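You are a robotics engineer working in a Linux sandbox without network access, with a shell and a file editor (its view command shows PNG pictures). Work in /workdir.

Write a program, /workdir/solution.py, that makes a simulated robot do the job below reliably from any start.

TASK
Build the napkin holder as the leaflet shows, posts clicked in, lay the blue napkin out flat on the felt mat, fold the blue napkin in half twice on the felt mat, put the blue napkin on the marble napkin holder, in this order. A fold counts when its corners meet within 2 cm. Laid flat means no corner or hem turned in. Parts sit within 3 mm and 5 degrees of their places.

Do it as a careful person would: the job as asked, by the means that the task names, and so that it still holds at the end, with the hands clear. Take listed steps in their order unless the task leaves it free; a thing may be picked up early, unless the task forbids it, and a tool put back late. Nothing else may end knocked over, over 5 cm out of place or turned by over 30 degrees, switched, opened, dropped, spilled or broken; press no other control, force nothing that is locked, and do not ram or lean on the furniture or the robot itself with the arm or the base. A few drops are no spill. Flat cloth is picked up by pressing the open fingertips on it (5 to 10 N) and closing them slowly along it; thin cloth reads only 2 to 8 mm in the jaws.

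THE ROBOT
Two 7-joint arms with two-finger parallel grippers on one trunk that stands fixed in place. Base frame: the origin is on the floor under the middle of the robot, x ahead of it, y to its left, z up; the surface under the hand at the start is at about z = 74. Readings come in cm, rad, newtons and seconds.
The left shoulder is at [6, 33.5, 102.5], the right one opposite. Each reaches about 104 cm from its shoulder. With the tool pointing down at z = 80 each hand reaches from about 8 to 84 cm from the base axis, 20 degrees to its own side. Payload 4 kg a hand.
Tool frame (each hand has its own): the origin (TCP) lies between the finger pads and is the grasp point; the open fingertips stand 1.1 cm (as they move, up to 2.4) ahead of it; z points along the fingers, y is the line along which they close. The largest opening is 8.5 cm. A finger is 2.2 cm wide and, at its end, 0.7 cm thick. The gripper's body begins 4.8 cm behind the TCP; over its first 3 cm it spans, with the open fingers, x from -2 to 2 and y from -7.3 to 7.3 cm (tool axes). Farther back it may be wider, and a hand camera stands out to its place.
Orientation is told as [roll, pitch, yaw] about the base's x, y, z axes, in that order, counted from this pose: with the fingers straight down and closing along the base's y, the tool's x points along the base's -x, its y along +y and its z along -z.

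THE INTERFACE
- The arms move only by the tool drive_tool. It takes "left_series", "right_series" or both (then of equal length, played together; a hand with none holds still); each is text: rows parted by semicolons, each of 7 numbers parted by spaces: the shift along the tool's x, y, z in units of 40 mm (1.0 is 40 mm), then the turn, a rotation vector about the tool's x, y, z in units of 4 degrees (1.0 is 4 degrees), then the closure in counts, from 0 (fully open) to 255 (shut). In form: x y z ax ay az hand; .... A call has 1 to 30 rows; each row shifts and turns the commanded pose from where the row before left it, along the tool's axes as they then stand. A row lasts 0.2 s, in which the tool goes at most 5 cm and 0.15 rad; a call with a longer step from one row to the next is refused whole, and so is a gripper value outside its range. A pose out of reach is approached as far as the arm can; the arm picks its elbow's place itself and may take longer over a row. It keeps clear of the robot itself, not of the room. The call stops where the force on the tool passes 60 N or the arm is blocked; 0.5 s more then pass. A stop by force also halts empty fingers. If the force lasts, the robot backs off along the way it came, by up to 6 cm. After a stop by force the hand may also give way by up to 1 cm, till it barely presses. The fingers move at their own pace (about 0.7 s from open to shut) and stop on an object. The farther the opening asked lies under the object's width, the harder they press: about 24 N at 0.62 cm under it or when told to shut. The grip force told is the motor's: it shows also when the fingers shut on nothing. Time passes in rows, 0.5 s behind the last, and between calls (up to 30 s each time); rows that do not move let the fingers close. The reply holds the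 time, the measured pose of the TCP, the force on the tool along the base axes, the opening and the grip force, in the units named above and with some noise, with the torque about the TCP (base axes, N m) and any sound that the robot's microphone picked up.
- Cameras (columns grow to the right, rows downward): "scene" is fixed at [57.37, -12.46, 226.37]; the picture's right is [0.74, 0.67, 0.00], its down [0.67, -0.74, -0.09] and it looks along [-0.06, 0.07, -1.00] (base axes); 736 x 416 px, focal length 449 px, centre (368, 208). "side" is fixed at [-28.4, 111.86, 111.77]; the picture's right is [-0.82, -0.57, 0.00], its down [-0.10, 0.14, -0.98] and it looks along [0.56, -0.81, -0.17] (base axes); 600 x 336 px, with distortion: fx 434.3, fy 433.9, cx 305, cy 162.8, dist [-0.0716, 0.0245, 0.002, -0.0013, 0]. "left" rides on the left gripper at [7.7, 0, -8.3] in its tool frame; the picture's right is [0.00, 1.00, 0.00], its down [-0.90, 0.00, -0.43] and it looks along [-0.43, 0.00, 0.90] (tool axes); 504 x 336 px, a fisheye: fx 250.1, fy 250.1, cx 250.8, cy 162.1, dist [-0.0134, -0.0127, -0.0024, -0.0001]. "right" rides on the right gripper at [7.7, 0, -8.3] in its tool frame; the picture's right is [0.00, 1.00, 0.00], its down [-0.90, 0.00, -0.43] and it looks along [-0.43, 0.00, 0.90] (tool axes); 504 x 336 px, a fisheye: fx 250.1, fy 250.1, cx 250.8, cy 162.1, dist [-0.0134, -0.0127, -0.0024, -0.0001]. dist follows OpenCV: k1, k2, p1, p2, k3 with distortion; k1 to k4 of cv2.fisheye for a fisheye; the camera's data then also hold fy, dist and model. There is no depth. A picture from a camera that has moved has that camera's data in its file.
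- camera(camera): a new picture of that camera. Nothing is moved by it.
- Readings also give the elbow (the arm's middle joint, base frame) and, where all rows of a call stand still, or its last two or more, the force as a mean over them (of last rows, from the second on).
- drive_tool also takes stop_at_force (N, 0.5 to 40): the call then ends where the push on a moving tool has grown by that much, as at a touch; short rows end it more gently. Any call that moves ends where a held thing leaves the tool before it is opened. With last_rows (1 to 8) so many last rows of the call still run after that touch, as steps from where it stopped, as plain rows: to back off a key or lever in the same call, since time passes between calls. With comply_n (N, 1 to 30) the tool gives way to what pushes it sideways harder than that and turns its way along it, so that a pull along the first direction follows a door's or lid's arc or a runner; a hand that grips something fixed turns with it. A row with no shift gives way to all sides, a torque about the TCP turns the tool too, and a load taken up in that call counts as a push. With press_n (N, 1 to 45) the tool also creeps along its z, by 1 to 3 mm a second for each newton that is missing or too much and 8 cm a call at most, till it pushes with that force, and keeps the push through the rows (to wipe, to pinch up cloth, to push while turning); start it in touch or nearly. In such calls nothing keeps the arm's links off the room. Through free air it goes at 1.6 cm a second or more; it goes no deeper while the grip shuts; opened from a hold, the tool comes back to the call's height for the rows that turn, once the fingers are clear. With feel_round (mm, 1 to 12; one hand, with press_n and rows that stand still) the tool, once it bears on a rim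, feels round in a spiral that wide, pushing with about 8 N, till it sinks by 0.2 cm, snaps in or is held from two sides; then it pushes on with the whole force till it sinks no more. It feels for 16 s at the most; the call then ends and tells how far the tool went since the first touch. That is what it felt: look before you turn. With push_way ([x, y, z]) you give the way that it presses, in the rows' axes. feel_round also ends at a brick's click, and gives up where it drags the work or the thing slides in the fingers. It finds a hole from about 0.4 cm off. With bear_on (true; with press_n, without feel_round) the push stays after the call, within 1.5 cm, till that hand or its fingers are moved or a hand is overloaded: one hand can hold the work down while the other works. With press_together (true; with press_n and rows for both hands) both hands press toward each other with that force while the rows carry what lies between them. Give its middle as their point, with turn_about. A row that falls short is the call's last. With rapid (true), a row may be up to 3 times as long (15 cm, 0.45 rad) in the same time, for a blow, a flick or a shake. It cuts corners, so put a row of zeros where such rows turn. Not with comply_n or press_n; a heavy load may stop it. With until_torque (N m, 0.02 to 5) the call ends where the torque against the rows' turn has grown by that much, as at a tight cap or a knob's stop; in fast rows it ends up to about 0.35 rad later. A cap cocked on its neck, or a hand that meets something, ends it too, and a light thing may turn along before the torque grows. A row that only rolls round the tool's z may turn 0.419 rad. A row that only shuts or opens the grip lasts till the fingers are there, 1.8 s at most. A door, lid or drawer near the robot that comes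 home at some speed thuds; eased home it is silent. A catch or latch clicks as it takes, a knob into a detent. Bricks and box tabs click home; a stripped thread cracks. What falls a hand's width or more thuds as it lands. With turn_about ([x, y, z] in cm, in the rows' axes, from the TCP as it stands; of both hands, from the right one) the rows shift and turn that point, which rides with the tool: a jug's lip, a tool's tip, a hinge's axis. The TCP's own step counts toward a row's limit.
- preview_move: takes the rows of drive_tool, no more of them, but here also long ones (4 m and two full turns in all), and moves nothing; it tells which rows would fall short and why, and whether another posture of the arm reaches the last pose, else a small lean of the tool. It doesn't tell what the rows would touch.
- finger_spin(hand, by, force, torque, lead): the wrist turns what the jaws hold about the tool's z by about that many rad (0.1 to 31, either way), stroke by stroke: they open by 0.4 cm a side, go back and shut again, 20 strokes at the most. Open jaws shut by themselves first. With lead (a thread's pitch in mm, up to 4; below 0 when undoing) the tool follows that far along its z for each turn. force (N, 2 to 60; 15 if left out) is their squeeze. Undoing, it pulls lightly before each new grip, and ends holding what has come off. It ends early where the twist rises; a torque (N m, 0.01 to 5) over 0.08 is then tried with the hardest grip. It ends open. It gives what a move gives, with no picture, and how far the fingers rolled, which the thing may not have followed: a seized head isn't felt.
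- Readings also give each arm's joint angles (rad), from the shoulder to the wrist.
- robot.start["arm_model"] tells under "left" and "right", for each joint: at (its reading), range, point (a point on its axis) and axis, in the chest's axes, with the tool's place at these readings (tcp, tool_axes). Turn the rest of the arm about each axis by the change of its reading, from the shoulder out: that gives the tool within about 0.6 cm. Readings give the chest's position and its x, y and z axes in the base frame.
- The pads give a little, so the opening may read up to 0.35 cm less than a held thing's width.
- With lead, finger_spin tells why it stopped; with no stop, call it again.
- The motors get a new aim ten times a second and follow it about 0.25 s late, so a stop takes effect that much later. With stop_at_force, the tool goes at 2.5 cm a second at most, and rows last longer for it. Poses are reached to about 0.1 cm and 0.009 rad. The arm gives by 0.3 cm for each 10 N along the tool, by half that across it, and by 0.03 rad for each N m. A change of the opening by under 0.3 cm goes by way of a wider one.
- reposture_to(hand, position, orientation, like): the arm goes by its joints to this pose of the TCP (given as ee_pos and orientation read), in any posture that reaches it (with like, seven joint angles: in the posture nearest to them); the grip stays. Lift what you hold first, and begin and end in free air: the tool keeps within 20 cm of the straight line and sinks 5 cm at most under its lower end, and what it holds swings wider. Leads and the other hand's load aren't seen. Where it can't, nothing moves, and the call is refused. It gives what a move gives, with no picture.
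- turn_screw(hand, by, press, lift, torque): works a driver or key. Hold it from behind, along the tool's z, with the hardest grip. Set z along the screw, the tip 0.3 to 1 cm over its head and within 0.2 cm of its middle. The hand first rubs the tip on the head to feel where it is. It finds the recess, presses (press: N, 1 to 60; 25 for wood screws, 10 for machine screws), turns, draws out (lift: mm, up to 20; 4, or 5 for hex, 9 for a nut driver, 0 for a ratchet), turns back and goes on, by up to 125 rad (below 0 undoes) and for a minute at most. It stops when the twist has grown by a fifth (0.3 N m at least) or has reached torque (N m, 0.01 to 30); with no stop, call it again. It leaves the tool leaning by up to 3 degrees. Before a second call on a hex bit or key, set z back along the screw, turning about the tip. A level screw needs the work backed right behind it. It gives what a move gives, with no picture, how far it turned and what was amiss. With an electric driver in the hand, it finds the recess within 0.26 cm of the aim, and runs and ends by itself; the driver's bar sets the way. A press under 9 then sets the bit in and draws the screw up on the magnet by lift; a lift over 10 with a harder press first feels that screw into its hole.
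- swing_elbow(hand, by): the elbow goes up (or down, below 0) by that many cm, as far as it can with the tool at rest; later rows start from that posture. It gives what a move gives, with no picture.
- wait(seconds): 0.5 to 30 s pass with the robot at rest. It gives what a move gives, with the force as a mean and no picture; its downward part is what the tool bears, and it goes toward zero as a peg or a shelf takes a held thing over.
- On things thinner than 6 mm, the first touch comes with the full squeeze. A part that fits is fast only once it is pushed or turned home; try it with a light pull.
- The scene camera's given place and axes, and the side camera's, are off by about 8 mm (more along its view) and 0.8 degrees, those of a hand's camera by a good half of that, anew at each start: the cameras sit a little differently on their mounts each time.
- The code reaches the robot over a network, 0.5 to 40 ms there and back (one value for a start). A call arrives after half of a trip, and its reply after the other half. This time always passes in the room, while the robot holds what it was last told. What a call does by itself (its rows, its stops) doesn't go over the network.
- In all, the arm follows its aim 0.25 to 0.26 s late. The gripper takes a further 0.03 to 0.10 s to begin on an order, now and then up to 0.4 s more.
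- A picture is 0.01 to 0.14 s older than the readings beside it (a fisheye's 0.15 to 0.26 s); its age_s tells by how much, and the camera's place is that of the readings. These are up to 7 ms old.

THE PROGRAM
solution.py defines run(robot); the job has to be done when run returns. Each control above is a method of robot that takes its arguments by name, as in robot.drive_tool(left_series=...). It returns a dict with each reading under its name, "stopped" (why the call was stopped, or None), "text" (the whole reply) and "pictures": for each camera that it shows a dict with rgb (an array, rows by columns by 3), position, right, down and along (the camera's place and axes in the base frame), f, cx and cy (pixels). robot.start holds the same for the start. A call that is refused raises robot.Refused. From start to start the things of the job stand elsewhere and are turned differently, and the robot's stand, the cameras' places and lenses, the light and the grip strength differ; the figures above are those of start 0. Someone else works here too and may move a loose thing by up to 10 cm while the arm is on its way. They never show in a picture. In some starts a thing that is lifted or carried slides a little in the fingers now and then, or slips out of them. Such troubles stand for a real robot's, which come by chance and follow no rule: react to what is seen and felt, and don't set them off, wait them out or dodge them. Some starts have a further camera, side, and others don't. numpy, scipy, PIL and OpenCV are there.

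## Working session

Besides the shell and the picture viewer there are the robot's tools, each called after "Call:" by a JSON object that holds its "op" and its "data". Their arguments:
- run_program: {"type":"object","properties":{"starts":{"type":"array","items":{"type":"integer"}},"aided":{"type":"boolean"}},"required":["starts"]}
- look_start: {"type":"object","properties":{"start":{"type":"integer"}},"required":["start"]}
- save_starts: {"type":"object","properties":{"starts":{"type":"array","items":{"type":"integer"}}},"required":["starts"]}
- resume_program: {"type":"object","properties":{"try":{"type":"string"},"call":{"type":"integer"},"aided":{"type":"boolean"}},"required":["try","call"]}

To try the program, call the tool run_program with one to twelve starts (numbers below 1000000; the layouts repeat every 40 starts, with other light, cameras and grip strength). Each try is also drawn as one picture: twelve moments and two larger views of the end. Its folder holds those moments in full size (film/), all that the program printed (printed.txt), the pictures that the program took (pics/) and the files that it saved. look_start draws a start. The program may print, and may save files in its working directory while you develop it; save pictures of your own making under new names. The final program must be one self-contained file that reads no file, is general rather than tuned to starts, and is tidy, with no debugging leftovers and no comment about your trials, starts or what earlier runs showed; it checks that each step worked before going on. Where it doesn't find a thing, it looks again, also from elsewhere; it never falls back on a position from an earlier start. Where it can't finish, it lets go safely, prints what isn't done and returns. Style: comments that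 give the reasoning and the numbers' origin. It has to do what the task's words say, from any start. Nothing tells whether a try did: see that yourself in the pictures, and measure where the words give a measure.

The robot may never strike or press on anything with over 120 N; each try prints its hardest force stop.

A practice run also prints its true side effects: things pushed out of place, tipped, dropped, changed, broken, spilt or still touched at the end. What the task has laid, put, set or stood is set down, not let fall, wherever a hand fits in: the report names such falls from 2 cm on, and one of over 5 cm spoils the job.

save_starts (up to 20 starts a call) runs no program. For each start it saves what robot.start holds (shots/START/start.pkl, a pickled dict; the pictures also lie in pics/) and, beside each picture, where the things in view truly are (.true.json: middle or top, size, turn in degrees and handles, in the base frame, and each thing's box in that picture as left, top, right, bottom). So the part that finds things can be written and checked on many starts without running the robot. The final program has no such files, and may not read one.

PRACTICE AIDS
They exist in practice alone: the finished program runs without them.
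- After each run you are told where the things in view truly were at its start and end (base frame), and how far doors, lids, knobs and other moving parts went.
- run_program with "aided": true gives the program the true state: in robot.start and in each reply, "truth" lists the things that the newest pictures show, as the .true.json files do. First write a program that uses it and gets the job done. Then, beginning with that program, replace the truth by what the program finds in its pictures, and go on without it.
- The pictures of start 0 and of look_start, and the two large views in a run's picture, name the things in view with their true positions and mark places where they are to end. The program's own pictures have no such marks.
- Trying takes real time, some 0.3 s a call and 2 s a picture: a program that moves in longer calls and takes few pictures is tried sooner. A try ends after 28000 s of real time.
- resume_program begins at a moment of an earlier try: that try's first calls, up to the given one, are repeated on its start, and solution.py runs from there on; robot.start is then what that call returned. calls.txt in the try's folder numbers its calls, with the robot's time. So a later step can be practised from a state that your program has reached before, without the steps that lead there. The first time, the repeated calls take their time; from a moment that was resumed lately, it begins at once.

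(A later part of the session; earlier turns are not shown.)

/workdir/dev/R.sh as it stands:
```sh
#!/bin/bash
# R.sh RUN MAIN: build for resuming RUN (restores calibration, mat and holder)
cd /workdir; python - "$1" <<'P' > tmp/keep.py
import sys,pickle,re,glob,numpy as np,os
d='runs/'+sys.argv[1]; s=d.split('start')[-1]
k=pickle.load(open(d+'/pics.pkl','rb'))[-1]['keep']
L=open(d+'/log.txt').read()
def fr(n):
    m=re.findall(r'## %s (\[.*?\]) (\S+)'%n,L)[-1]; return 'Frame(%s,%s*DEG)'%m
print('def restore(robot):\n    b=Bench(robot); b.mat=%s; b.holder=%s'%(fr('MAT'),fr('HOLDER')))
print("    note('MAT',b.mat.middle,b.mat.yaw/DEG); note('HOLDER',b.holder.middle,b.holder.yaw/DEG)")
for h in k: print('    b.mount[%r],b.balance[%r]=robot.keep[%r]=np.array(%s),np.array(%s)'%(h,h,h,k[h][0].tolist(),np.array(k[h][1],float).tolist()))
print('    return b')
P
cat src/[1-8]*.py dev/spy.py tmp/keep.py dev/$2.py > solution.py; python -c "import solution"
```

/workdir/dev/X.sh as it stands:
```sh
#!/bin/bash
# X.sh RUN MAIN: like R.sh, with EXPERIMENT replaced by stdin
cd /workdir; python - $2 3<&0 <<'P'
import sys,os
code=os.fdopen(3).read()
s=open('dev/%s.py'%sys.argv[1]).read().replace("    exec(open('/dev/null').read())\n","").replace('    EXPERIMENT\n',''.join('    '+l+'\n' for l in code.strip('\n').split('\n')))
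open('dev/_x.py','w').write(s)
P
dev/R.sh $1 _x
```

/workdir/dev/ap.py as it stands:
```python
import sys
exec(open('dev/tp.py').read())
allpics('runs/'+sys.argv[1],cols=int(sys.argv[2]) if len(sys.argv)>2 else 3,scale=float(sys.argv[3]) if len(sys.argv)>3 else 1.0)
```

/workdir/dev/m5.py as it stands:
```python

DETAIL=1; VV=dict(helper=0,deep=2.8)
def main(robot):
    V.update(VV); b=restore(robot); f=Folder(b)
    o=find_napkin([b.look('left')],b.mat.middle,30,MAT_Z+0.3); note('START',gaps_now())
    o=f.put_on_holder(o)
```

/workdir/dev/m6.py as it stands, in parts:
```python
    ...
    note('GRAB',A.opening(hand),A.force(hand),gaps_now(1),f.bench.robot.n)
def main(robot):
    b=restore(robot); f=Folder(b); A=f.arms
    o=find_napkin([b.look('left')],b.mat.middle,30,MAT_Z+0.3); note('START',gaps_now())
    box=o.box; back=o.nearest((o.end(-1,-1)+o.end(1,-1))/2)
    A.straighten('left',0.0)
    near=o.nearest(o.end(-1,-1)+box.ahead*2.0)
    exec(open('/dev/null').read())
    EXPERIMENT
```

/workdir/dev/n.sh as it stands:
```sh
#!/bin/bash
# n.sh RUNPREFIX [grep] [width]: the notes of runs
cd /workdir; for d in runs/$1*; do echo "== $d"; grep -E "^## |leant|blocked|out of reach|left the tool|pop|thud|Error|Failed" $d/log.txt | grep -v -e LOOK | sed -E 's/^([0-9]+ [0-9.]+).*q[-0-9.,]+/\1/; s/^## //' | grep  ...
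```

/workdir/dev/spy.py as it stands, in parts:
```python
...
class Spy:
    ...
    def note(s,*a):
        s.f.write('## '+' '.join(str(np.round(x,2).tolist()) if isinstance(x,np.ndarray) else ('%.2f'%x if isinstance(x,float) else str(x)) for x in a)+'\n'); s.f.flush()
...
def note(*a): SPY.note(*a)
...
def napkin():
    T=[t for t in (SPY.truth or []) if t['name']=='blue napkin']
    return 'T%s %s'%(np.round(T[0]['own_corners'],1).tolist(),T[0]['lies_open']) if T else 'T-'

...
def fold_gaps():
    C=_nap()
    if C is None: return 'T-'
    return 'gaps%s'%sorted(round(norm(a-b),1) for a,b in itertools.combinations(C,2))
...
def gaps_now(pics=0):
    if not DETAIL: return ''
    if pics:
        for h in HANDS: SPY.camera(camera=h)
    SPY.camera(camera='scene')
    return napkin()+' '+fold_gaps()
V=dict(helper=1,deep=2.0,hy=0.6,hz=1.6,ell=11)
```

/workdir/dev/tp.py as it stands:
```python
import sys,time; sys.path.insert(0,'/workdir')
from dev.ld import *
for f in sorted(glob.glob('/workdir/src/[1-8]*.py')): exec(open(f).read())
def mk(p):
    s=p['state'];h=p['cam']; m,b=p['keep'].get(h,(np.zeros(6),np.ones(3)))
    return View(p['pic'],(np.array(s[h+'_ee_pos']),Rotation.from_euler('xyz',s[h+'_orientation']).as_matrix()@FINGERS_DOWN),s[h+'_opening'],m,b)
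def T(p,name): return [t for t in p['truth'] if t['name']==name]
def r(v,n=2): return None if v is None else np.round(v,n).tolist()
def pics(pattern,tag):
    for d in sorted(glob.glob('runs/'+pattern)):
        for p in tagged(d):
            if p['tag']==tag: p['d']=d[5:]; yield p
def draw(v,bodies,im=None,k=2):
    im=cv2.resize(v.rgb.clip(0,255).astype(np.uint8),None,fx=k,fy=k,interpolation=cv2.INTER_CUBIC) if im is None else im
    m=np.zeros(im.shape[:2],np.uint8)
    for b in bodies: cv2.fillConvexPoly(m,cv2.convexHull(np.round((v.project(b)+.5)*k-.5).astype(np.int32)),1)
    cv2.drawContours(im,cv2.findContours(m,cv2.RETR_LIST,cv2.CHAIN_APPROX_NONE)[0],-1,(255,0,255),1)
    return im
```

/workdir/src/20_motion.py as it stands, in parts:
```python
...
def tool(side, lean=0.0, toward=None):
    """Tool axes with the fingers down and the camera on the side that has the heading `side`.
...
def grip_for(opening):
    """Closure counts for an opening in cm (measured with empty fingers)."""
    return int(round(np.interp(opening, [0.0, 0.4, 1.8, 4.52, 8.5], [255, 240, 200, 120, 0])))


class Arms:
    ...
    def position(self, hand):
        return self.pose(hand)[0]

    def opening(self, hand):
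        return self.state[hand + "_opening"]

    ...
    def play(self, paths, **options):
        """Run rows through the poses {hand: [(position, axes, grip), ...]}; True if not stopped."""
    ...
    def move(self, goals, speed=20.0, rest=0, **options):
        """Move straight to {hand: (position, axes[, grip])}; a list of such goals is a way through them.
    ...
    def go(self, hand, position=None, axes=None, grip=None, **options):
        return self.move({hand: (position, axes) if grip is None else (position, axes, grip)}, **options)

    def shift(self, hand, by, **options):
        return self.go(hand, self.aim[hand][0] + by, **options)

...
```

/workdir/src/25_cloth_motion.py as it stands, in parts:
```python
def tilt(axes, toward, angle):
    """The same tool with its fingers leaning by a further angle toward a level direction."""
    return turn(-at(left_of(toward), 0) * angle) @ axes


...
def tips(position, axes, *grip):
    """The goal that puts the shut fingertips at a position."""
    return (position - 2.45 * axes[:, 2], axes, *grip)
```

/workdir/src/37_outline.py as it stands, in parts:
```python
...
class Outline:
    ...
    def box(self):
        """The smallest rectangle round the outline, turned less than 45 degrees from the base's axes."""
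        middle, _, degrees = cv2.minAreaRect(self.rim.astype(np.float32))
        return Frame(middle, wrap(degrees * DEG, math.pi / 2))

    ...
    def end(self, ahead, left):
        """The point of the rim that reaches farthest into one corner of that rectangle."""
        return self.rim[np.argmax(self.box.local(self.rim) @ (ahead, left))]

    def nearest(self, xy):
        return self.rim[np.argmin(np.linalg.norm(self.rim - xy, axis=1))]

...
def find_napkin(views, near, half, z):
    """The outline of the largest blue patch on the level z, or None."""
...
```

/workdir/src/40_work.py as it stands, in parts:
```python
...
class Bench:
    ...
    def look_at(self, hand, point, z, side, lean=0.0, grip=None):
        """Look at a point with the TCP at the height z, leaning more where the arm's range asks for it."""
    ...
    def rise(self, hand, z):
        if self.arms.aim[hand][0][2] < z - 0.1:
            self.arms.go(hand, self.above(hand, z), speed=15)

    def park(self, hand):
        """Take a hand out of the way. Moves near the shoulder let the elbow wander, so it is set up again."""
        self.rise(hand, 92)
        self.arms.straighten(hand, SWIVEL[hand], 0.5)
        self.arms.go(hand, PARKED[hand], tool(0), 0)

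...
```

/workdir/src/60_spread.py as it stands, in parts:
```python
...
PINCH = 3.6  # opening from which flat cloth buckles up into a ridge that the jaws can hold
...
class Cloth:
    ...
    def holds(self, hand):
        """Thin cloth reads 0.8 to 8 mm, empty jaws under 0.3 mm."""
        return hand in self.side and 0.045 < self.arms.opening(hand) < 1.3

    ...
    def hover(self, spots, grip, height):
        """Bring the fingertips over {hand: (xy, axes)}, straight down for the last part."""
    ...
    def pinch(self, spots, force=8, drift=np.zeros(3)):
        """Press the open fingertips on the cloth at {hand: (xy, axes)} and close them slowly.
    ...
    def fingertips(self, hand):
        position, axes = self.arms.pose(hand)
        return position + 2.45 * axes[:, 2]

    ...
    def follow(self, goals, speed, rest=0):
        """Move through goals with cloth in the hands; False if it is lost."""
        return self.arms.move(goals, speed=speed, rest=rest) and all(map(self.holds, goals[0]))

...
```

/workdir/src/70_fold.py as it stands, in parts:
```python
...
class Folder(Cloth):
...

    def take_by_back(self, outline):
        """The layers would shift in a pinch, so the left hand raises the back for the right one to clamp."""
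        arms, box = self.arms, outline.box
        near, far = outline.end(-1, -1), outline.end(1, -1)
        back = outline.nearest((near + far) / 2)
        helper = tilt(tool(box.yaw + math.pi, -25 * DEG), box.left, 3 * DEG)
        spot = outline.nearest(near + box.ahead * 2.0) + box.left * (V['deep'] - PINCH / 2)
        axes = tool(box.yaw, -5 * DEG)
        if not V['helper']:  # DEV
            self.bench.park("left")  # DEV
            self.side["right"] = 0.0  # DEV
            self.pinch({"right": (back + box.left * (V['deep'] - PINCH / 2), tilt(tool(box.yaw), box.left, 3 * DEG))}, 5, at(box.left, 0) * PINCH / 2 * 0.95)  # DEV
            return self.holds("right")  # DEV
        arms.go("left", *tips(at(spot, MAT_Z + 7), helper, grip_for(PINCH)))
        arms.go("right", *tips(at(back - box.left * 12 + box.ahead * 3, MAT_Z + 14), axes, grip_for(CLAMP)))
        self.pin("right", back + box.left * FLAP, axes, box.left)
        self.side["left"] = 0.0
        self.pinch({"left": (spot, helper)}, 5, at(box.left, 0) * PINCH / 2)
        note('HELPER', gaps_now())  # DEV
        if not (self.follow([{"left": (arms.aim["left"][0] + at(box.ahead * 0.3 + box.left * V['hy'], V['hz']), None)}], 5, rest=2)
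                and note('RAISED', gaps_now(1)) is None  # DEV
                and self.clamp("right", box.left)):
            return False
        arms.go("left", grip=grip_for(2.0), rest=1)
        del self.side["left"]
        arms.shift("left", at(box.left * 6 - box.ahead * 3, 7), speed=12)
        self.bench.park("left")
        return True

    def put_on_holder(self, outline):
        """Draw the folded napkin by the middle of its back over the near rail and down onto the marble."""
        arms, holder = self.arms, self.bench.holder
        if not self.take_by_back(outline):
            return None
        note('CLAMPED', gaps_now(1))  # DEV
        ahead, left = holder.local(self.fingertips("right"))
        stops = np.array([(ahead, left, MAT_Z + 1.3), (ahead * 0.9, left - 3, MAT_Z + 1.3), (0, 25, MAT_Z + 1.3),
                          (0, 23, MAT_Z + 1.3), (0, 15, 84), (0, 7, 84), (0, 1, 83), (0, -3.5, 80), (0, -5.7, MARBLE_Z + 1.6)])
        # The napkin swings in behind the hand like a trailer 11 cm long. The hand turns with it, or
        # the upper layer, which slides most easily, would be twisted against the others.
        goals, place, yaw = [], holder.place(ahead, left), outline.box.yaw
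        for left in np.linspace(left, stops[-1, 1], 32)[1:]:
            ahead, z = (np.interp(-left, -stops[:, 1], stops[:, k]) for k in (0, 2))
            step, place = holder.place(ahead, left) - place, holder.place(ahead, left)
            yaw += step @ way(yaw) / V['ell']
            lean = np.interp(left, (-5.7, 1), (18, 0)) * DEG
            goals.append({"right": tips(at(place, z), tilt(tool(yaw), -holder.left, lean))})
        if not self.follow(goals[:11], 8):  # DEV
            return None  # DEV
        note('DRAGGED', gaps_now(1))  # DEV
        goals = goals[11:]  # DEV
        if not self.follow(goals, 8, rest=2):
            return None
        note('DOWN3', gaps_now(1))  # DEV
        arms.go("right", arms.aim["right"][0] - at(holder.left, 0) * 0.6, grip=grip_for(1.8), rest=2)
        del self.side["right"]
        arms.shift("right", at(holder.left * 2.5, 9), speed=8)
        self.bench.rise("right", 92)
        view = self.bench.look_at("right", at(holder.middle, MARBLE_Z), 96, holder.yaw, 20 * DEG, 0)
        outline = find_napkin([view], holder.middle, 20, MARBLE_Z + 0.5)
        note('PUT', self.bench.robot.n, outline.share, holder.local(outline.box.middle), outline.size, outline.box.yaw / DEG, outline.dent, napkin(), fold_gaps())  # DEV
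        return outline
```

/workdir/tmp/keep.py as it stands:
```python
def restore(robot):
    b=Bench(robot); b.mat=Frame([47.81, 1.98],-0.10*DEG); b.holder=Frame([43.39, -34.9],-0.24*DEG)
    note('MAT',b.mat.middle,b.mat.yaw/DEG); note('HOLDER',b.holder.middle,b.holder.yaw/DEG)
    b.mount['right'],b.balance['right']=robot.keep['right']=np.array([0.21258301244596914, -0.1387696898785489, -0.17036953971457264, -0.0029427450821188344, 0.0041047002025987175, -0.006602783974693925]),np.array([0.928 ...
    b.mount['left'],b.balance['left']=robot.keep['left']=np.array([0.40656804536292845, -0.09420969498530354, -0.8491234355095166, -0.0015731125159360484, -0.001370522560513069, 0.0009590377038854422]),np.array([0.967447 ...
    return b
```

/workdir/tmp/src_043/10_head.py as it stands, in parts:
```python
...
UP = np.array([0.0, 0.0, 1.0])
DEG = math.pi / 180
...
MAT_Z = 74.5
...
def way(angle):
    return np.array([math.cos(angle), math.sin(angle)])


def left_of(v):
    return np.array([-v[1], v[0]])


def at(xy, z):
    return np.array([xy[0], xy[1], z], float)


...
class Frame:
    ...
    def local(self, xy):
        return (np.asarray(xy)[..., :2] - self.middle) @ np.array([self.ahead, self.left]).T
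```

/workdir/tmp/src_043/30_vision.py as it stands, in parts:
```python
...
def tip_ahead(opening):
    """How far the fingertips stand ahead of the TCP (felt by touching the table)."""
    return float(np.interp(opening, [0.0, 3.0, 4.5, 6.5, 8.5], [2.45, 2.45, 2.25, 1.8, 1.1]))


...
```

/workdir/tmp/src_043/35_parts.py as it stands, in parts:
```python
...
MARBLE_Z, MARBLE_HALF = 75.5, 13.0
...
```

View /workdir/tmp/a.png

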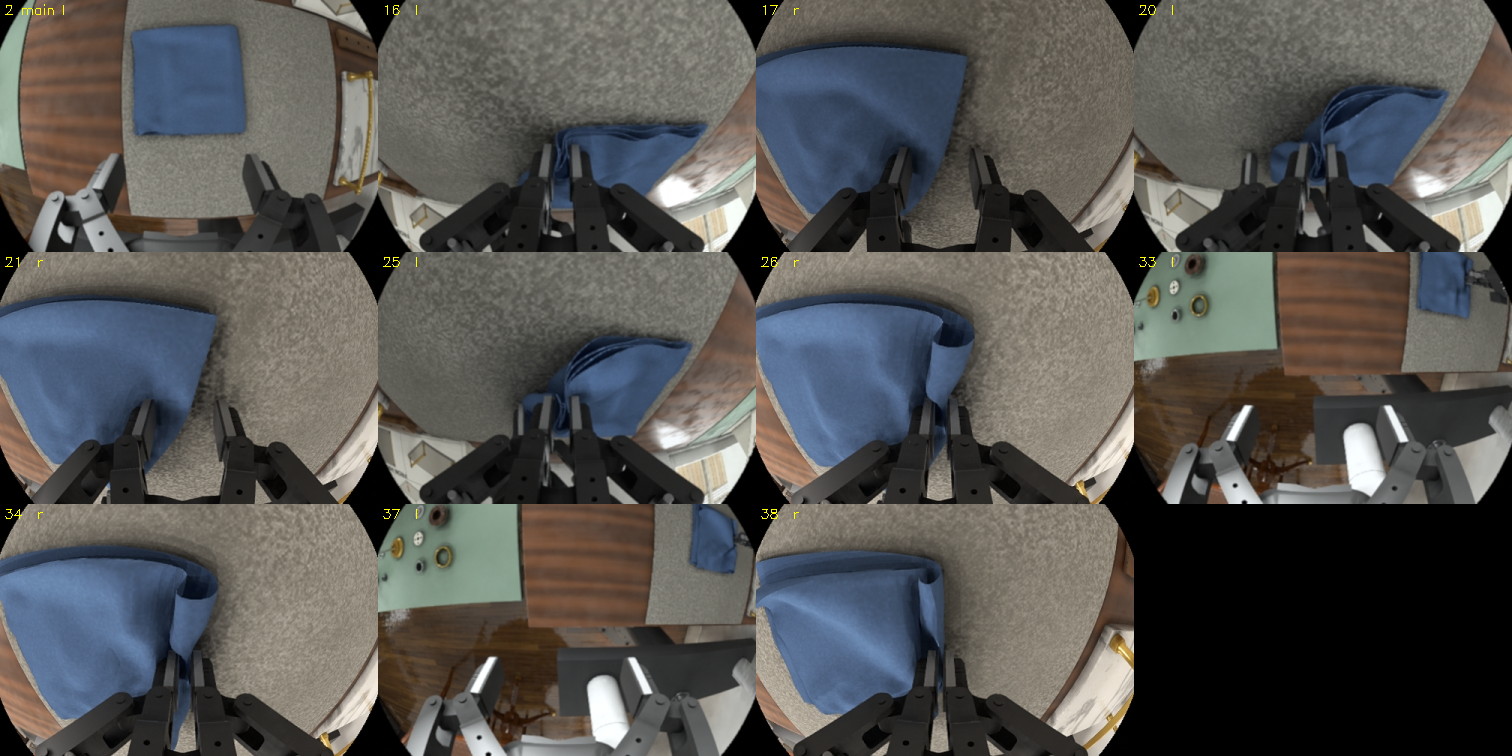

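```bash
cd /workdir && cat dev/c24.py | head -24; python - <<'E'
s=open('dev/m6.py').read()
s=s.replace("def main(robot):",'''def along(f,hand,c,axes,op,force,n=10):
    A=f.arms; dz=2.45-tip_ahead(op); f.side[hand]=0.0
    A.move({hand:tips(at(c,MAT_Z+7)+axes[:,2]*dz,axes,grip_for(op))})
    A.move({hand:tips(at(c,MAT_Z+1.6)+axes[:,2]*dz,axes)},speed=10)
    A.shift(hand,-UP*2.8,speed=3,stop_at_force=3)
    p=A.aim[hand][0]
    A.play({hand:[(p-axes[:,2]*(tip_ahead(op*(1-k))-tip_ahead(op)),axes,grip_for(op*(1-k))) for k in np.r_[0,0,np.linspace(0,1,n),1]]},press_n=force)
    A.move({hand:(A.position(hand)+UP*0.3,None)},rest=2)
    note('GRAB',A.opening(hand),gaps_now(1),f.bench.robot.n)
def main(robot):''')
open('dev/m6.py','w').write(s)
E
dev/X.sh 048_start3 m6 <<'E'
A.go('left',[44,26,90],tool(-70*DEG,35*DEG),0)
along(f,'right',back+box.left*0.7,tool(box.yaw+90*DEG),4.5,8,12)
A.shift('right',UP*4,speed=5,rest=2); note('UP',A.opening('right'),gaps_now(0))
A.shift('right',at(-box.left*10,-2),speed=8,rest=2); note('DRAG',A.opening('right'),gaps_now(1))
E
```

```text
def main(robot):
    A=Arms(robot); L,R='left','right'; D=DEG
    look(robot,'x','scene'); mx,my,_=robot.things('felt mat')[0]['top']
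    C=rep(robot,'begin')
    u=np.array([0,1.]); u3=at(u,0); S=np.array([53.0,-2.6])
    a,gap=2.8,0.8; op=a+gap
    ax=tilt(tool(0),u,3*D)
    c=S+u*(a-op/2)
    A.go(R,*tips(at(c,80),ax,grip_for(op)),rest=2)
    A.go(R,*tips(at(c,75.6),ax),speed=10); A.go(R,*tips(at(c,73.6),ax),speed=3,stop_at_force=3)
    ks=np.r_[0,0,np.linspace(0,1,9)[1:],1]
    A.play({R:[(A.aim[R][0]+u3*k*op/2*0.95,A.aim[R][1],grip_for(op*(1-k))) for k in ks]},press_n=5)
    A.go(R,A.position(R)+UP*0.3,rest=2); p=tip(A,R); look(robot,'held',R); rep(robot,'held')
    for s,z in ((-5,1),(-10,1),(-17,1)):
        A.go(R,*tips(p+u3*s+UP*z,tool(0)),speed=6,rest=2); look(robot,'s%d'%s,R); rep(robot,'s')
    note('AT',robot.n)
    A.shift(R,-UP*0.7)
    let_go(A,[R],-u); A.shift(R,UP*6,rest=2)
    A.go(R,[mx-20,my-7,90],tool(0,20*D),0,rest=2); look(robot,'end',R)
    C=rep(robot,'end')
```

Call:
{"op": "resume_program", "data": {"try": "048_start3", "call": 388, "aided": true}}

```text
start 3: the program ran to its end; ended at 614 s after 19 calls; force stops 0; side effects: nh napkin is still touched; picture: runs/059_start3/film.png
truly, at the start (base frame, cm): brass rail middle [42.4, 4.8, 75.0], turned 21.0 degrees; brass rail middle [46.8, -6.3, 75.0], turned 9.0 degrees; brass post middle [65.0, -24.4, 78.3], turned 93.0 degrees; brass post middle [65.2, -29.9, 78.3], turned 93.0 degrees; brass post middle [65.4, -35.4, 78.3], turned 93.0 degrees; brass post middle [65.7, -40.9, 78.3], turned 93.0 degrees; blue napkin middle [44.2, 38.3, 76.4], its own corners [[38.2, 38.1, 74.5], [45.7, 27.9, 74.2], [41.2, 33.4, 80.0], [39.7, 52.3, 74.1]], 17% lying open; felt mat top [47.8, 2.0, 74.5], turned -90.0 degrees; marble napkin holder top [43.5, -35.0, 75.5], turned -90.0 degrees; napkin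 holder middle [43.5, -35.0, 75.4], turned -90.0 degrees; post block middle [65.3, -32.6, 74.8], turned 3.0 degrees; napkin holder leaflet middle [79.1, -31.0, 87.3], turned -90.0 degrees
truly, at the end (base frame, cm): brass rail middle [43.4, -23.3, 82.3], turned 0.0 degrees; brass rail middle [43.6, -46.7, 82.3], turned 0.0 degrees; brass post middle [31.8, -46.7, 79.5], turned 27.0 degrees; brass post middle [31.8, -23.3, 79.5], turned 28.0 degrees; brass post middle [55.2, -46.7, 79.5], turned 93.0 degrees; blue napkin middle [52.6, 2.4, 75.2], its own corners [[43.9, 11.5, 74.7], [43.9, 11.1, 74.6], [44.0, 8.4, 75.1], [44.3, 11.2, 74.9]], 23% lying open; felt mat top [47.8, 2.0, 74.5], turned -90.0 degrees; marble napkin holder top [43.5, -35.0, 75.5], turned -90.0 degrees; post block middle [65.1, -32.7, 74.8], turned 3.0 degrees; napkin holder middle [43.5, -35.0, 75.4], turned -90.0 degrees; napkin holder leaflet middle [79.1, -31.0, 87.3], turned -90.0 degrees
```

```bash
cd /workdir; grep -v -e LOOK -e 'pic#' runs/059_start3/log.txt | cut -c1-170| tail -n +8; python dev/ap.py 059_start3 3 1
```

```text
7 598.1 (10) drive  | R [53.15, 3.64, 78.41] [-0.1, 0.0, -87.1] F[-0.6, -0.1, 0.2] o4.50/0 e-15,127 q-0.2,0.1,1.0,0.9 
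8 599.6 (14) drive {'stop_at_force': 3} | R [53.1, 3.71, 77.03] [-0.1, 0.1, -87.1] F[-0.5, -0.8, 2.7] o4.50/0 e-14,126 q-0.2,0.2,0.9,0.9 stopped in row 4 (right hand): FO
9 608.3 (59) drive {'press_n': 8} | R [53.16, 3.77, 77.18] [-0.1, 0.1, -86.7] F[-0.1, 0.0, 8.2] o0.91/11 e-14,126 q-0.2,0.2,0.9,0.9 
10 609.4 (65) drive  | R [53.05, 3.63, 77.32] [0.0, -0.3, -87.2] F[0.4, 0.6, 2.7] o0.76/8 e-14,127 q-0.1,0.2,0.9,0.9 
## GRAB 0.76 T[[43.2, 21.2, 74.7], [43.2, 20.7, 74.6], [43.0, 18.6, 75.1], [43.6, 20.9, 74.9]] 0.24 gaps[0.5, 0.5, 0.5, 2.2, 2.4, 2.6] 13
14 611.2 (74) drive  | R [53.1, 3.65, 81.25] [-0.1, -0.4, -87.2] F[-0.2, 0.2, 0.2] o0.15/22 e-15,128 q-0.2,0.1,1.0,0.9 
## UP 0.15 T[[43.2, 20.7, 74.7], [43.2, 20.3, 74.6], [43.4, 17.7, 75.0], [43.7, 20.5, 74.8]] 0.23 gaps[0.4, 0.5, 0.6, 2.6, 2.8, 3.0]
16 613.6 (83) drive  | R [53.53, -6.26, 79.37] [-0.1, -0.4, -87.2] F[0.3, 0.6, 0.5] o0.15/22 e-21,131 q-0.2,0.2,0.9,1.0 
## DRAG 0.15 T[[43.9, 11.5, 74.7], [43.9, 11.1, 74.6], [44.0, 8.4, 75.1], [44.3, 11.2, 74.9]] 0.23 gaps[0.4, 0.5, 0.5, 2.7, 2.8, 3.1]
```

View /workdir/tmp/a.png

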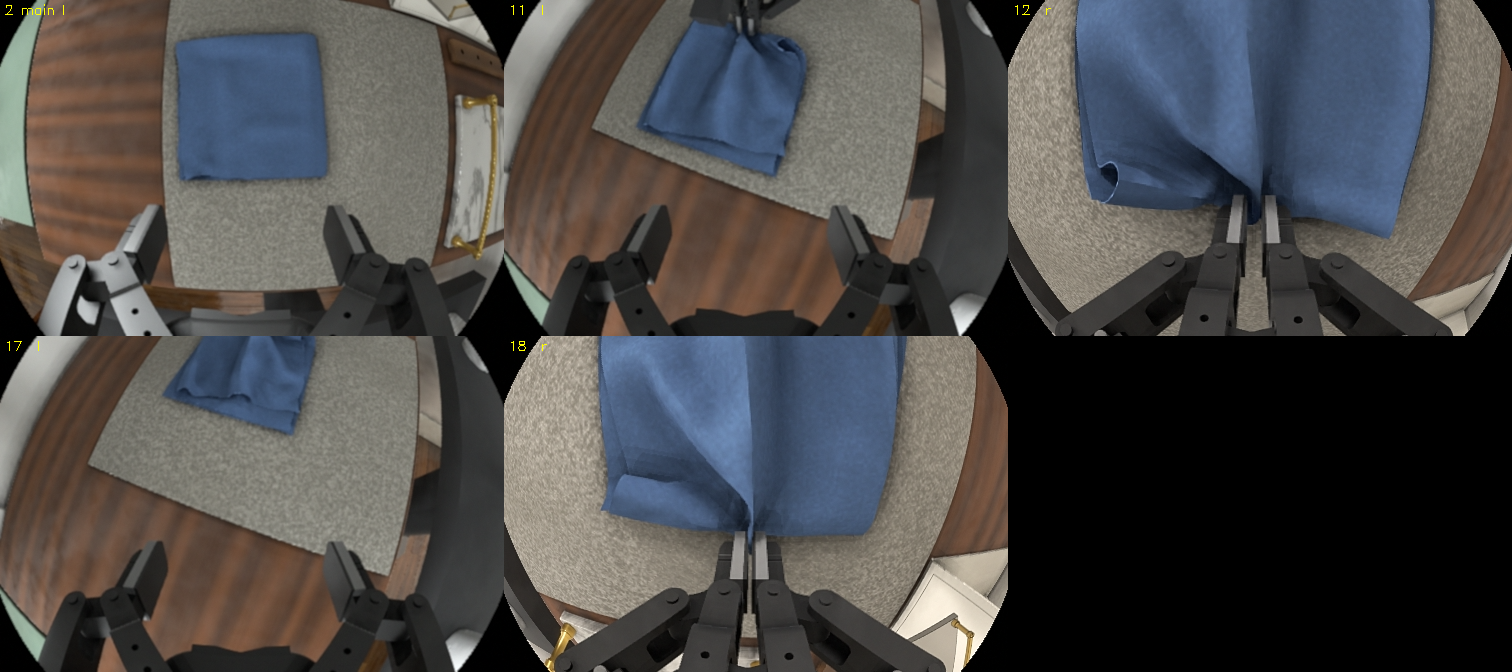

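```bash
cd /workdir && python - <<'E'
s=open('dev/m6.py').read()
s=s.replace("def along(f,hand,c,axes,op,force,n=10):","def along(f,hand,c,axes,op,force,n=10,drift=np.zeros(3)):")
s=s.replace("[(p-axes[:,2]*(tip_ahead(op*(1-k))-tip_ahead(op)),axes,grip_for(op*(1-k))) for k in np.r_[0,0,np.linspace(0,1,n),1]]","[(p+drift*k-axes[:,2]*(tip_ahead(op*(1-k))-tip_ahead(op)),axes,grip_for(op*(1-k))) for k in np.r_[0,0,np.linspace(0,1,n),1]]")
open('dev/m6.py','w').write(s)
E
dev/X.sh 048_start3 m6 <<'E'
A.go('left',[44,26,90],tool(-70*DEG,35*DEG),0)
along(f,'right',back+box.left*0.6+box.ahead*2.5,tool(box.yaw+90*DEG),3.6,8,9,at(-box.ahead*1.8,0))
A.shift('right',UP*4,speed=5,rest=2); note('UP',A.opening('right'),gaps_now(0))
A.shift('right',at(-box.left*10,-2),speed=8,rest=2); note('DRAG',A.opening('right'),gaps_now(1))
E
```

```text
(no output)
```

Call:
{"op": "resume_program", "data": {"try": "048_start3", "call": 388, "aided": true}}

```text
start 3: the program ran to its end; ended at 608 s after 19 calls; force stops 0; side effects: nh napkin is still touched; picture: runs/060_start3/film.png
truly, at the start (base frame, cm): brass rail middle [42.4, 4.8, 75.0], turned 21.0 degrees; brass rail middle [46.8, -6.3, 75.0], turned 9.0 degrees; brass post middle [65.0, -24.4, 78.3], turned 93.0 degrees; brass post middle [65.2, -29.9, 78.3], turned 93.0 degrees; brass post middle [65.4, -35.4, 78.3], turned 93.0 degrees; brass post middle [65.7, -40.9, 78.3], turned 93.0 degrees; blue napkin middle [44.2, 38.3, 76.4], its own corners [[38.2, 38.1, 74.5], [45.7, 27.9, 74.2], [41.2, 33.4, 80.0], [39.7, 52.3, 74.1]], 17% lying open; felt mat top [47.8, 2.0, 74.5], turned -90.0 degrees; marble napkin holder top [43.5, -35.0, 75.5], turned -90.0 degrees; napkin holder middle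 [43.5, -35.0, 75.4], turned -90.0 degrees; post block middle [65.3, -32.6, 74.8], turned 3.0 degrees; napkin holder leaflet middle [79.1, -31.0, 87.3], turned -90.0 degrees
truly, at the end (base frame, cm): brass rail middle [43.4, -23.3, 82.3], turned 0.0 degrees; brass rail middle [43.6, -46.7, 82.3], turned 0.0 degrees; brass post middle [31.8, -46.7, 79.5], turned 27.0 degrees; brass post middle [31.8, -23.3, 79.5], turned 28.0 degrees; brass post middle [55.2, -46.7, 79.5], turned 93.0 degrees; blue napkin middle [53.2, 2.9, 75.2], its own corners [[46.8, 13.9, 74.6], [46.6, 13.4, 74.6], [46.4, 12.1, 75.2], [47.2, 13.5, 74.9]], 25% lying open; felt mat top [47.8, 2.0, 74.5], turned -90.0 degrees; marble napkin holder top [43.5, -35.0, 75.5], turned -90.0 degrees; post block middle [65.1, -32.7, 74.8], turned 3.0 degrees; napkin holder middle [43.5, -35.0, 75.4], turned -90.0 degrees; napkin holder leaflet middle [79.1, -31.0, 87.3], turned -90.0 degrees
```

```bash
cd /workdir; grep -v -e LOOK -e 'pic#' runs/060_start3/log.txt | cut -c1-170| tail -n +10; python dev/ap.py 060_start3 3 0.8
```

```text
9 602.4 (28) drive {'press_n': 8} | R [54.25, 3.63, 77.2] [0.6, 0.1, -87.2] F[2.9, 0.9, 6.7] o0.17/22 e-14,126 q-0.1,0.2,1.0,0.9 
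10 603.5 (33) drive  | R [53.89, 3.55, 77.22] [0.2, 0.1, -87.2] F[0.5, 0.7, 2.6] o0.17/21 e-14,126 q-0.1,0.2,1.0,0.9 
## GRAB 0.17 T[[43.6, 21.4, 74.7], [43.5, 20.9, 74.6], [43.4, 20.3, 75.2], [43.9, 21.1, 74.8]] 0.24 gaps[0.4, 0.5, 0.5, 0.9, 1.0, 1.2] 13
14 605.3 (43) drive  | R [53.92, 3.56, 81.22] [0.1, 0.0, -87.1] F[0.1, 1.1, 0.3] o0.17/22 e-15,128 q-0.2,0.1,1.0,0.9 
## UP 0.17 T[[43.7, 21.5, 74.7], [43.7, 21.0, 74.6], [43.6, 19.9, 75.2], [44.2, 21.2, 74.9]] 0.24 gaps[0.5, 0.6, 0.6, 1.3, 1.5, 1.7]
16 607.7 (52) drive  | R [54.5, -6.33, 79.28] [0.1, -0.1, -87.0] F[0.0, 0.0, -0.2] o0.17/22 e-21,130 q-0.2,0.2,0.9,1.0 
## DRAG 0.17 T[[46.8, 13.9, 74.6], [46.6, 13.4, 74.6], [46.4, 12.1, 75.2], [47.2, 13.5, 74.9]] 0.25 gaps[0.5, 0.6, 0.7, 1.4, 1.6, 1.9]
```

View /workdir/tmp/a.png

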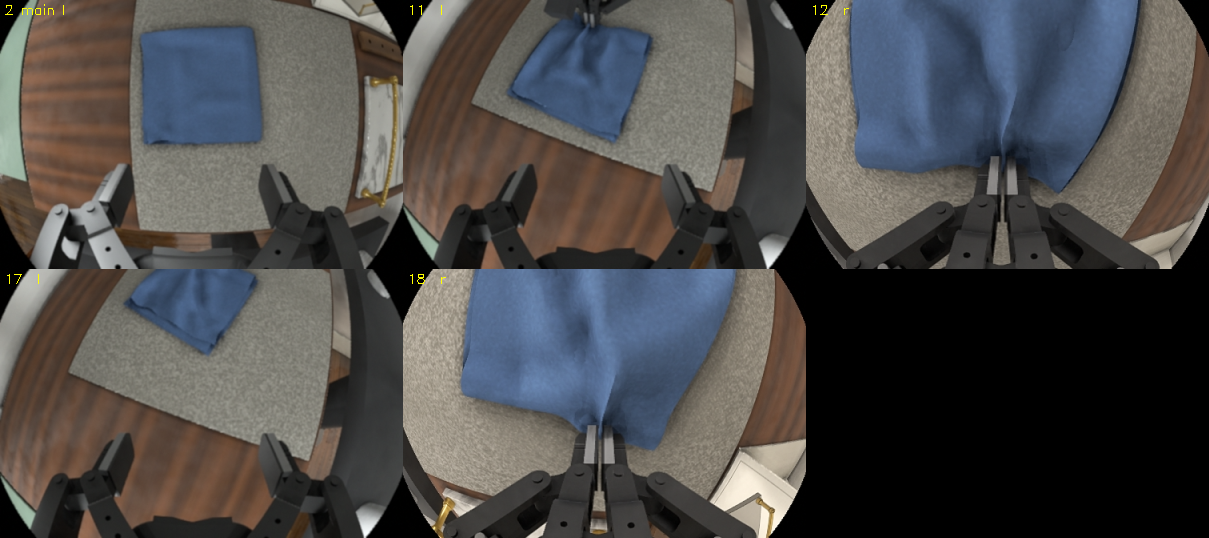

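```bash
cd /workdir && python - <<'E'
s=open('src/70_fold.py').read()
i=s.index("    def take_by_back")
s=s[:i]+'''    def put_on_holder(self, outline):
        """Draw the folded napkin by the middle of its back over the near rail and down onto the marble.

        A pinch across the back would roll it and shorten the upper layer. This one runs along it, and the
        finger on the side of the loose corners stays where it is.
        """
        arms, holder, box = self.arms, self.bench.holder, outline.box
        back = outline.nearest((outline.end(-1, -1) + outline.end(1, -1)) / 2)
        self.bench.park("left")
        self.side["right"] = 0.0
        self.pinch({"right": (back + box.left * V['in'] + box.ahead * V['ahead'], tool(box.yaw + math.pi / 2))},
                   drift=at(-box.ahead * V['drift'], 0))
        note('CLAMPED', gaps_now(1))  # DEV
        if not self.holds("right"):
            return None
        ahead, left = holder.local(self.fingertips("right"))
        stops = np.array([(ahead, left, MAT_Z + 1.0), (ahead * 0.9, left - 2, MAT_Z + 1.0), (0, 25, MAT_Z + 1.0),
                          (0, 22, MAT_Z + 1.0), (0, 14.5, 83.8), (0, 7, 83.8), (0, 0, 82), (0, -5, 79), (0, -8.7, MARBLE_Z + 1.1)])
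        # The napkin swings in behind the hand like a trailer 11 cm long. The hand turns with it, or
        # the upper layer, which slides most easily, would be twisted against the others.
        goals, place, yaw = [], holder.place(ahead, left), box.yaw
        for left in np.linspace(left, stops[-1, 1], 30)[1:]:
            ahead, z = (np.interp(-left, -stops[:, 1], stops[:, k]) for k in (0, 2))
            step, place = holder.place(ahead, left) - place, holder.place(ahead, left)
            yaw += step @ way(yaw) / V['ell']
            goals.append({"right": tips(at(place, z), tool(yaw + math.pi / 2, np.interp(left, (-8.7, 0), (-10, 0)) * DEG))})
        if DETAIL:  # DEV
            for a, b in ((0, 10), (10, 17), (17, 23)):  # DEV
                self.follow(goals[a:b], 9)  # DEV
                note('DRAGGED', gaps_now(0))  # DEV
            goals = goals[23:]  # DEV
        if not self.follow(goals, 9, rest=2):
            return None
        note('DOWN3', gaps_now(1))  # DEV
        position, axes = arms.aim["right"]
        arms.play({"right": [(position + at(holder.ahead * k * PINCH / 2, -0.4), axes, grip_for(PINCH * k))
                             for k in np.linspace(0, 1, 7)[1:]]})
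        del self.side["right"]
        arms.shift("right", -axes[:, 2] * 10, speed=8)
        self.bench.rise("right", 92)
        view = self.bench.look_at("right", at(holder.middle, MARBLE_Z), 96, holder.yaw, 20 * DEG, 0)
        outline = find_napkin([view], holder.middle, 20, MARBLE_Z + 0.5)
        note('PUT', self.bench.robot.n, outline.share, holder.local(outline.box.middle), outline.size, outline.box.yaw / DEG, outline.dent, napkin(), fold_gaps())  # DEV
        return outline
'''
open('src/70_fold.py','w').write(s)
s=open('dev/spy.py').read()
s=s.replace("V=dict(helper=1,deep=2.0,hy=0.6,hz=1.6,ell=11)","V={'in':0.5,'ahead':1.3,'drift':2.1,'ell':11}")
open('dev/spy.py','w').write(s)
E
sed -i 's/VV=dict(.*)$/VV=dict()/' dev/m5.py; dev/R.sh 048_start3 m5
```

```text
(no output)
```

Call:
{"op": "resume_program", "data": {"try": "048_start3", "call": 388, "aided": true}}

```text
start 3: the program ran to its end; ended at 624 s after 29 calls; force stops 0; side effects: none; picture: runs/061_start3/film.png
truly, at the start (base frame, cm): brass rail middle [42.4, 4.8, 75.0], turned 21.0 degrees; brass rail middle [46.8, -6.3, 75.0], turned 9.0 degrees; brass post middle [65.0, -24.4, 78.3], turned 93.0 degrees; brass post middle [65.2, -29.9, 78.3], turned 93.0 degrees; brass post middle [65.4, -35.4, 78.3], turned 93.0 degrees; brass post middle [65.7, -40.9, 78.3], turned 93.0 degrees; blue napkin middle [44.2, 38.3, 76.4], its own corners [[38.2, 38.1, 74.5], [45.7, 27.9, 74.2], [41.2, 33.4, 80.0], [39.7, 52.3, 74.1]], 17% lying open; felt mat top [47.8, 2.0, 74.5], turned -90.0 degrees; marble napkin holder top [43.5, -35.0, 75.5], turned -90.0 degrees; napkin holder middle [43.5, -35.0, 75.4], turned -90.0 degrees; post block middle [65.3, -32.6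, 74.8], turned 3.0 degrees; napkin holder leaflet middle [79.1, -31.0, 87.3], turned -90.0 degrees
truly, at the end (base frame, cm): brass rail middle [43.5, -23.3, 82.3], turned 0.0 degrees; brass rail middle [43.6, -46.7, 82.3], turned 0.0 degrees; brass post middle [31.8, -23.3, 79.5], turned 28.0 degrees; brass post middle [55.2, -23.3, 79.5], turned 93.0 degrees; brass post middle [55.2, -46.7, 79.5], turned 93.0 degrees; blue napkin middle [45.4, -33.6, 76.3], its own corners [[41.4, -21.4, 75.6], [40.6, -23.4, 75.7], [36.0, -27.5, 76.2], [41.7, -21.7, 75.9]], 24% lying open; felt mat top [47.8, 2.0, 74.5], turned -90.0 degrees; marble napkin holder top [43.5, -35.0, 75.5], turned -90.0 degrees; napkin holder middle [43.5, -35.0, 75.4], turned -90.0 degrees; post block middle [65.1, -32.7, 74.8], turned 3.0 degrees; napkin holder leaflet middle [79.1, -31.0, 87.3], turned -90.0 degrees; brass band middle [46.0, 74.0, 74.6], turned -90.0 degrees
```

```bash
cd /workdir; dev/n.sh 061 . 200; python dev/ap.py 061_start3 3 0.8
```

```text
== runs/061_start3
MAT [47.81, 1.98] -0.10
HOLDER [43.39, -34.9] -0.24
START T[[43.2, 21.2, 74.7], [43.3, 20.8, 74.6], [43.3, 20.3, 75.5], [43.6, 20.9, 75.0]] 0.26 gaps[0.4, 0.5, 0.6, 0.8, 1.0, 1.2]
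PINCHED {'r': 0.19}
CLAMPED T[[43.9, 21.5, 74.7], [43.9, 21.0, 74.6], [43.5, 20.2, 75.3], [44.3, 21.2, 74.9]] 0.24 gaps[0.5, 0.5, 0.5, 1.1, 1.3, 1.5]
DRAGGED T[[46.0, 8.3, 74.6], [45.6, 7.9, 74.6], [44.4, 6.7, 75.2], [46.2, 7.8, 74.9]] 0.25 gaps[0.6, 0.6, 0.7, 1.8, 2.1, 2.3]
DRAGGED T[[41.2, -5.3, 74.6], [40.6, -6.2, 74.6], [36.7, -9.9, 74.6], [41.6, -5.5, 74.8]] 0.18 gaps[0.5, 1.1, 1.2, 5.4, 6.4, 6.6]
DRAGGED T[[38.7, -20.6, 74.1], [39.7, -21.6, 75.6], [34.3, -20.4, 79.7], [38.8, -20.2, 74.4]] 0.15 gaps[0.5, 2.1, 2.1, 6.9, 7.0, 7.1]
DOWN3 T[[42.4, -20.7, 75.5], [41.2, -22.4, 75.7], [36.1, -25.7, 76.2], [42.6, -21.0, 75.9]] 0.24 gaps[0.5, 2.0, 2.1, 6.1, 8.0, 8.1]
PUT 29 0.24 [1.39, 1.79] [19.09, 21.07] -10.62 3.65 T[[41.4, -21.4, 75.6], [40.6, -23.4, 75.7], [36.0, -27.5, 76.2], [41.7, -21.7, 75.9]] 0.24 gaps[0.5, 2.0, 2.2, 6.2, 8.1, 8.2]
```

View /workdir/tmp/a.png

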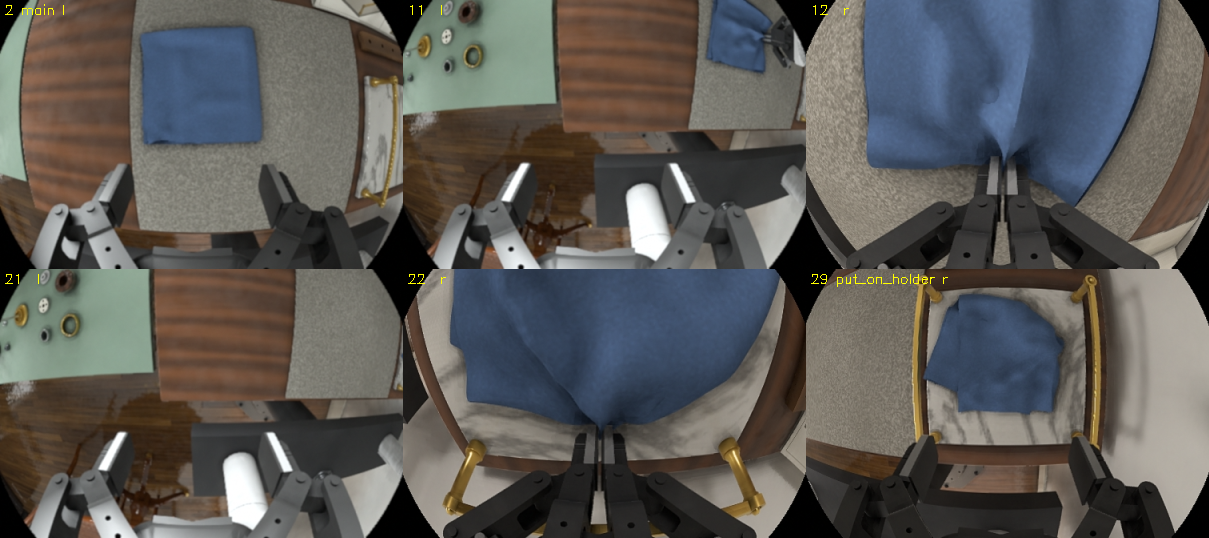

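```bash
cd /workdir && cp src/70_fold.py tmp/70_along.py && python - <<'E'
s=open('src/70_fold.py').read()
i=s.index("    def put_on_holder")
s=s[:i]+'''    def roll_up(self, hand, edge, inward, side):
        """Pin all layers with the inner finger and push their edge up into an arch with the other."""
        arms, opening = self.arms, V['deep'] + 1.0
        axes, spot = tilt(tool(side), inward, V['tilt'] * DEG), edge + inward * (V['deep'] - opening / 2)
        self.hover({hand: (spot, axes)}, grip_for(opening), tip_ahead(opening) - 0.9)
        arms.shift(hand, -UP * 2.8, speed=3, stop_at_force=3)
        position = arms.aim[hand][0]
        arms.play({hand: [(position + at(inward * k * opening / 2, tip_ahead(opening * (1 - k)) - tip_ahead(opening)),
                           axes, grip_for(opening * (1 - k))) for k in np.r_[0, 0, np.linspace(0, 1, 14), 1]]}, press_n=V['force'])
        arms.go(hand, arms.position(hand) + UP * 0.3, rest=2)
        self.side[hand] = 0.0

    def put_on_holder(self, outline):
        """Draw the folded napkin by the middle of its back over the near rail and down onto the marble."""
        arms, holder, box = self.arms, self.bench.holder, outline.box
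        back = outline.nearest((outline.end(-1, -1) + outline.end(1, -1)) / 2)
        self.bench.park("left")
        self.roll_up("right", back, box.left, box.yaw)
        note('CLAMPED', arms.opening("right"), gaps_now(1))  # DEV
        if not self.holds("right"):
            return None
        ahead, left = holder.local(self.fingertips("right"))
        stops = np.array([(ahead, left, MAT_Z + 1.3), (ahead * 0.9, left - 2, MAT_Z + 1.3), (0, 27, MAT_Z + 1.3),
                          (0, 22, MAT_Z + 1.3), (0, 15, 84.3), (0, 8, 84.3), (0, 2, 82), (0, -1.5, 79), (0, -3.8, MARBLE_Z + 1.2)])
        # The napkin swings in behind the hand like a trailer 11 cm long. The hand turns with it, or
        # the upper layer, which slides most easily, would be twisted against the others.
        goals, place, yaw, first = [], holder.place(ahead, left), box.yaw, left
        for left in np.linspace(left, stops[-1, 1], 30)[1:]:
            ahead, z = (np.interp(-left, -stops[:, 1], stops[:, k]) for k in (0, 2))
            step, place = holder.place(ahead, left) - place, holder.place(ahead, left)
            yaw += step @ way(yaw) / V['ell']
            lean = np.interp(left, (first - 5, first), (V['lean'], 0)) * DEG
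            goals.append({"right": tips(at(place, z), tilt(tool(yaw), -left_of(way(yaw)), lean))})
        if DETAIL:  # DEV
            for a, b in ((0, 10), (10, 17), (17, 23)):  # DEV
                self.follow(goals[a:b], 9)  # DEV
                note('DRAGGED', gaps_now(0))  # DEV
            goals = goals[23:]  # DEV
        if not self.follow(goals, 9, rest=2):
            return None
        note('DOWN3', gaps_now(1))  # DEV
        position, axes = arms.aim["right"]
        arms.play({"right": [(position + at(-holder.left * k * 1.5, 0.5 * k), axes, grip_for(1.2 + 3 * k))
                             for k in np.linspace(0, 1, 6)[1:]]})
        del self.side["right"]
        arms.shift("right", -axes[:, 2] * 10, speed=8)
        self.bench.rise("right", 92)
        view = self.bench.look_at("right", at(holder.middle, MARBLE_Z), 96, holder.yaw, 20 * DEG, 0)
        outline = find_napkin([view], holder.middle, 20, MARBLE_Z + 0.5)
        note('PUT', self.bench.robot.n, outline.share, holder.local(outline.box.middle), outline.size, outline.box.yaw / DEG, outline.dent, napkin(), fold_gaps())  # DEV
        return outline
'''
open('src/70_fold.py','w').write(s)
s=open('dev/spy.py').read()
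s=s.replace("V={'in':0.5,'ahead':1.3,'drift':2.1,'ell':11}","V=dict(deep=6.0,tilt=2,force=16,lean=20,ell=8)")
open('dev/spy.py','w').write(s)
s=open('src/60_spread.py').read()
s=s.replace("< 1.3\n","< 1.6\n")
open('src/60_spread.py','w').write(s)
E
dev/R.sh 048_start3 m5
```

```text
(no output)
```

Call:
{"op": "resume_program", "data": {"try": "048_start3", "call": 388, "aided": true}}

```text
start 3: the program ran to its end; ended at 624 s after 29 calls; force stops 0; side effects: none; picture: runs/062_start3/film.png
truly, at the start (base frame, cm): brass rail middle [42.4, 4.8, 75.0], turned 21.0 degrees; brass rail middle [46.8, -6.3, 75.0], turned 9.0 degrees; brass post middle [65.0, -24.4, 78.3], turned 93.0 degrees; brass post middle [65.2, -29.9, 78.3], turned 93.0 degrees; brass post middle [65.4, -35.4, 78.3], turned 93.0 degrees; brass post middle [65.7, -40.9, 78.3], turned 93.0 degrees; blue napkin middle [44.2, 38.3, 76.4], its own corners [[38.2, 38.1, 74.5], [45.7, 27.9, 74.2], [41.2, 33.4, 80.0], [39.7, 52.3, 74.1]], 17% lying open; felt mat top [47.8, 2.0, 74.5], turned -90.0 degrees; marble napkin holder top [43.5, -35.0, 75.5], turned -90.0 degrees; napkin holder middle [43.5, -35.0, 75.4], turned -90.0 degrees; post block middle [65.3, -32.6, 74.8], turned 3.0 degrees; napkin holder leaflet middle [79.1, -31.0, 87.3], turned -90.0 degrees
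truly, at the end (base frame, cm): brass rail middle [43.4, -23.3, 82.3], turned 0.0 degrees; brass rail middle [43.6, -46.7, 82.3], turned 0.0 degrees; brass post middle [31.8, -23.3, 79.5], turned 28.0 degrees; brass post middle [55.2, -23.3, 79.5], turned 93.0 degrees; brass post middle [55.2, -46.7, 79.5], turned 93.0 degrees; blue napkin middle [43.1, -32.1, 76.0], its own corners [[34.9, -22.0, 76.1], [35.1, -21.8, 76.0], [34.3, -25.7, 76.3], [35.2, -23.6, 76.0]], 27% lying open; felt mat top [47.8, 2.0, 74.5], turned -90.0 degrees; marble napkin holder top [43.5, -35.0, 75.5], turned -90.0 degrees; napkin holder middle [43.5, -35.0, 75.4], turned -90.0 degrees; post block middle [65.1, -32.7, 74.8], turned 3.0 degrees; napkin holder leaflet middle [79.1, -31.0, 87.3], turned -90.0 degrees; brass band middle [46.0, 74.0, 74.6], turned -90.0 degrees
```

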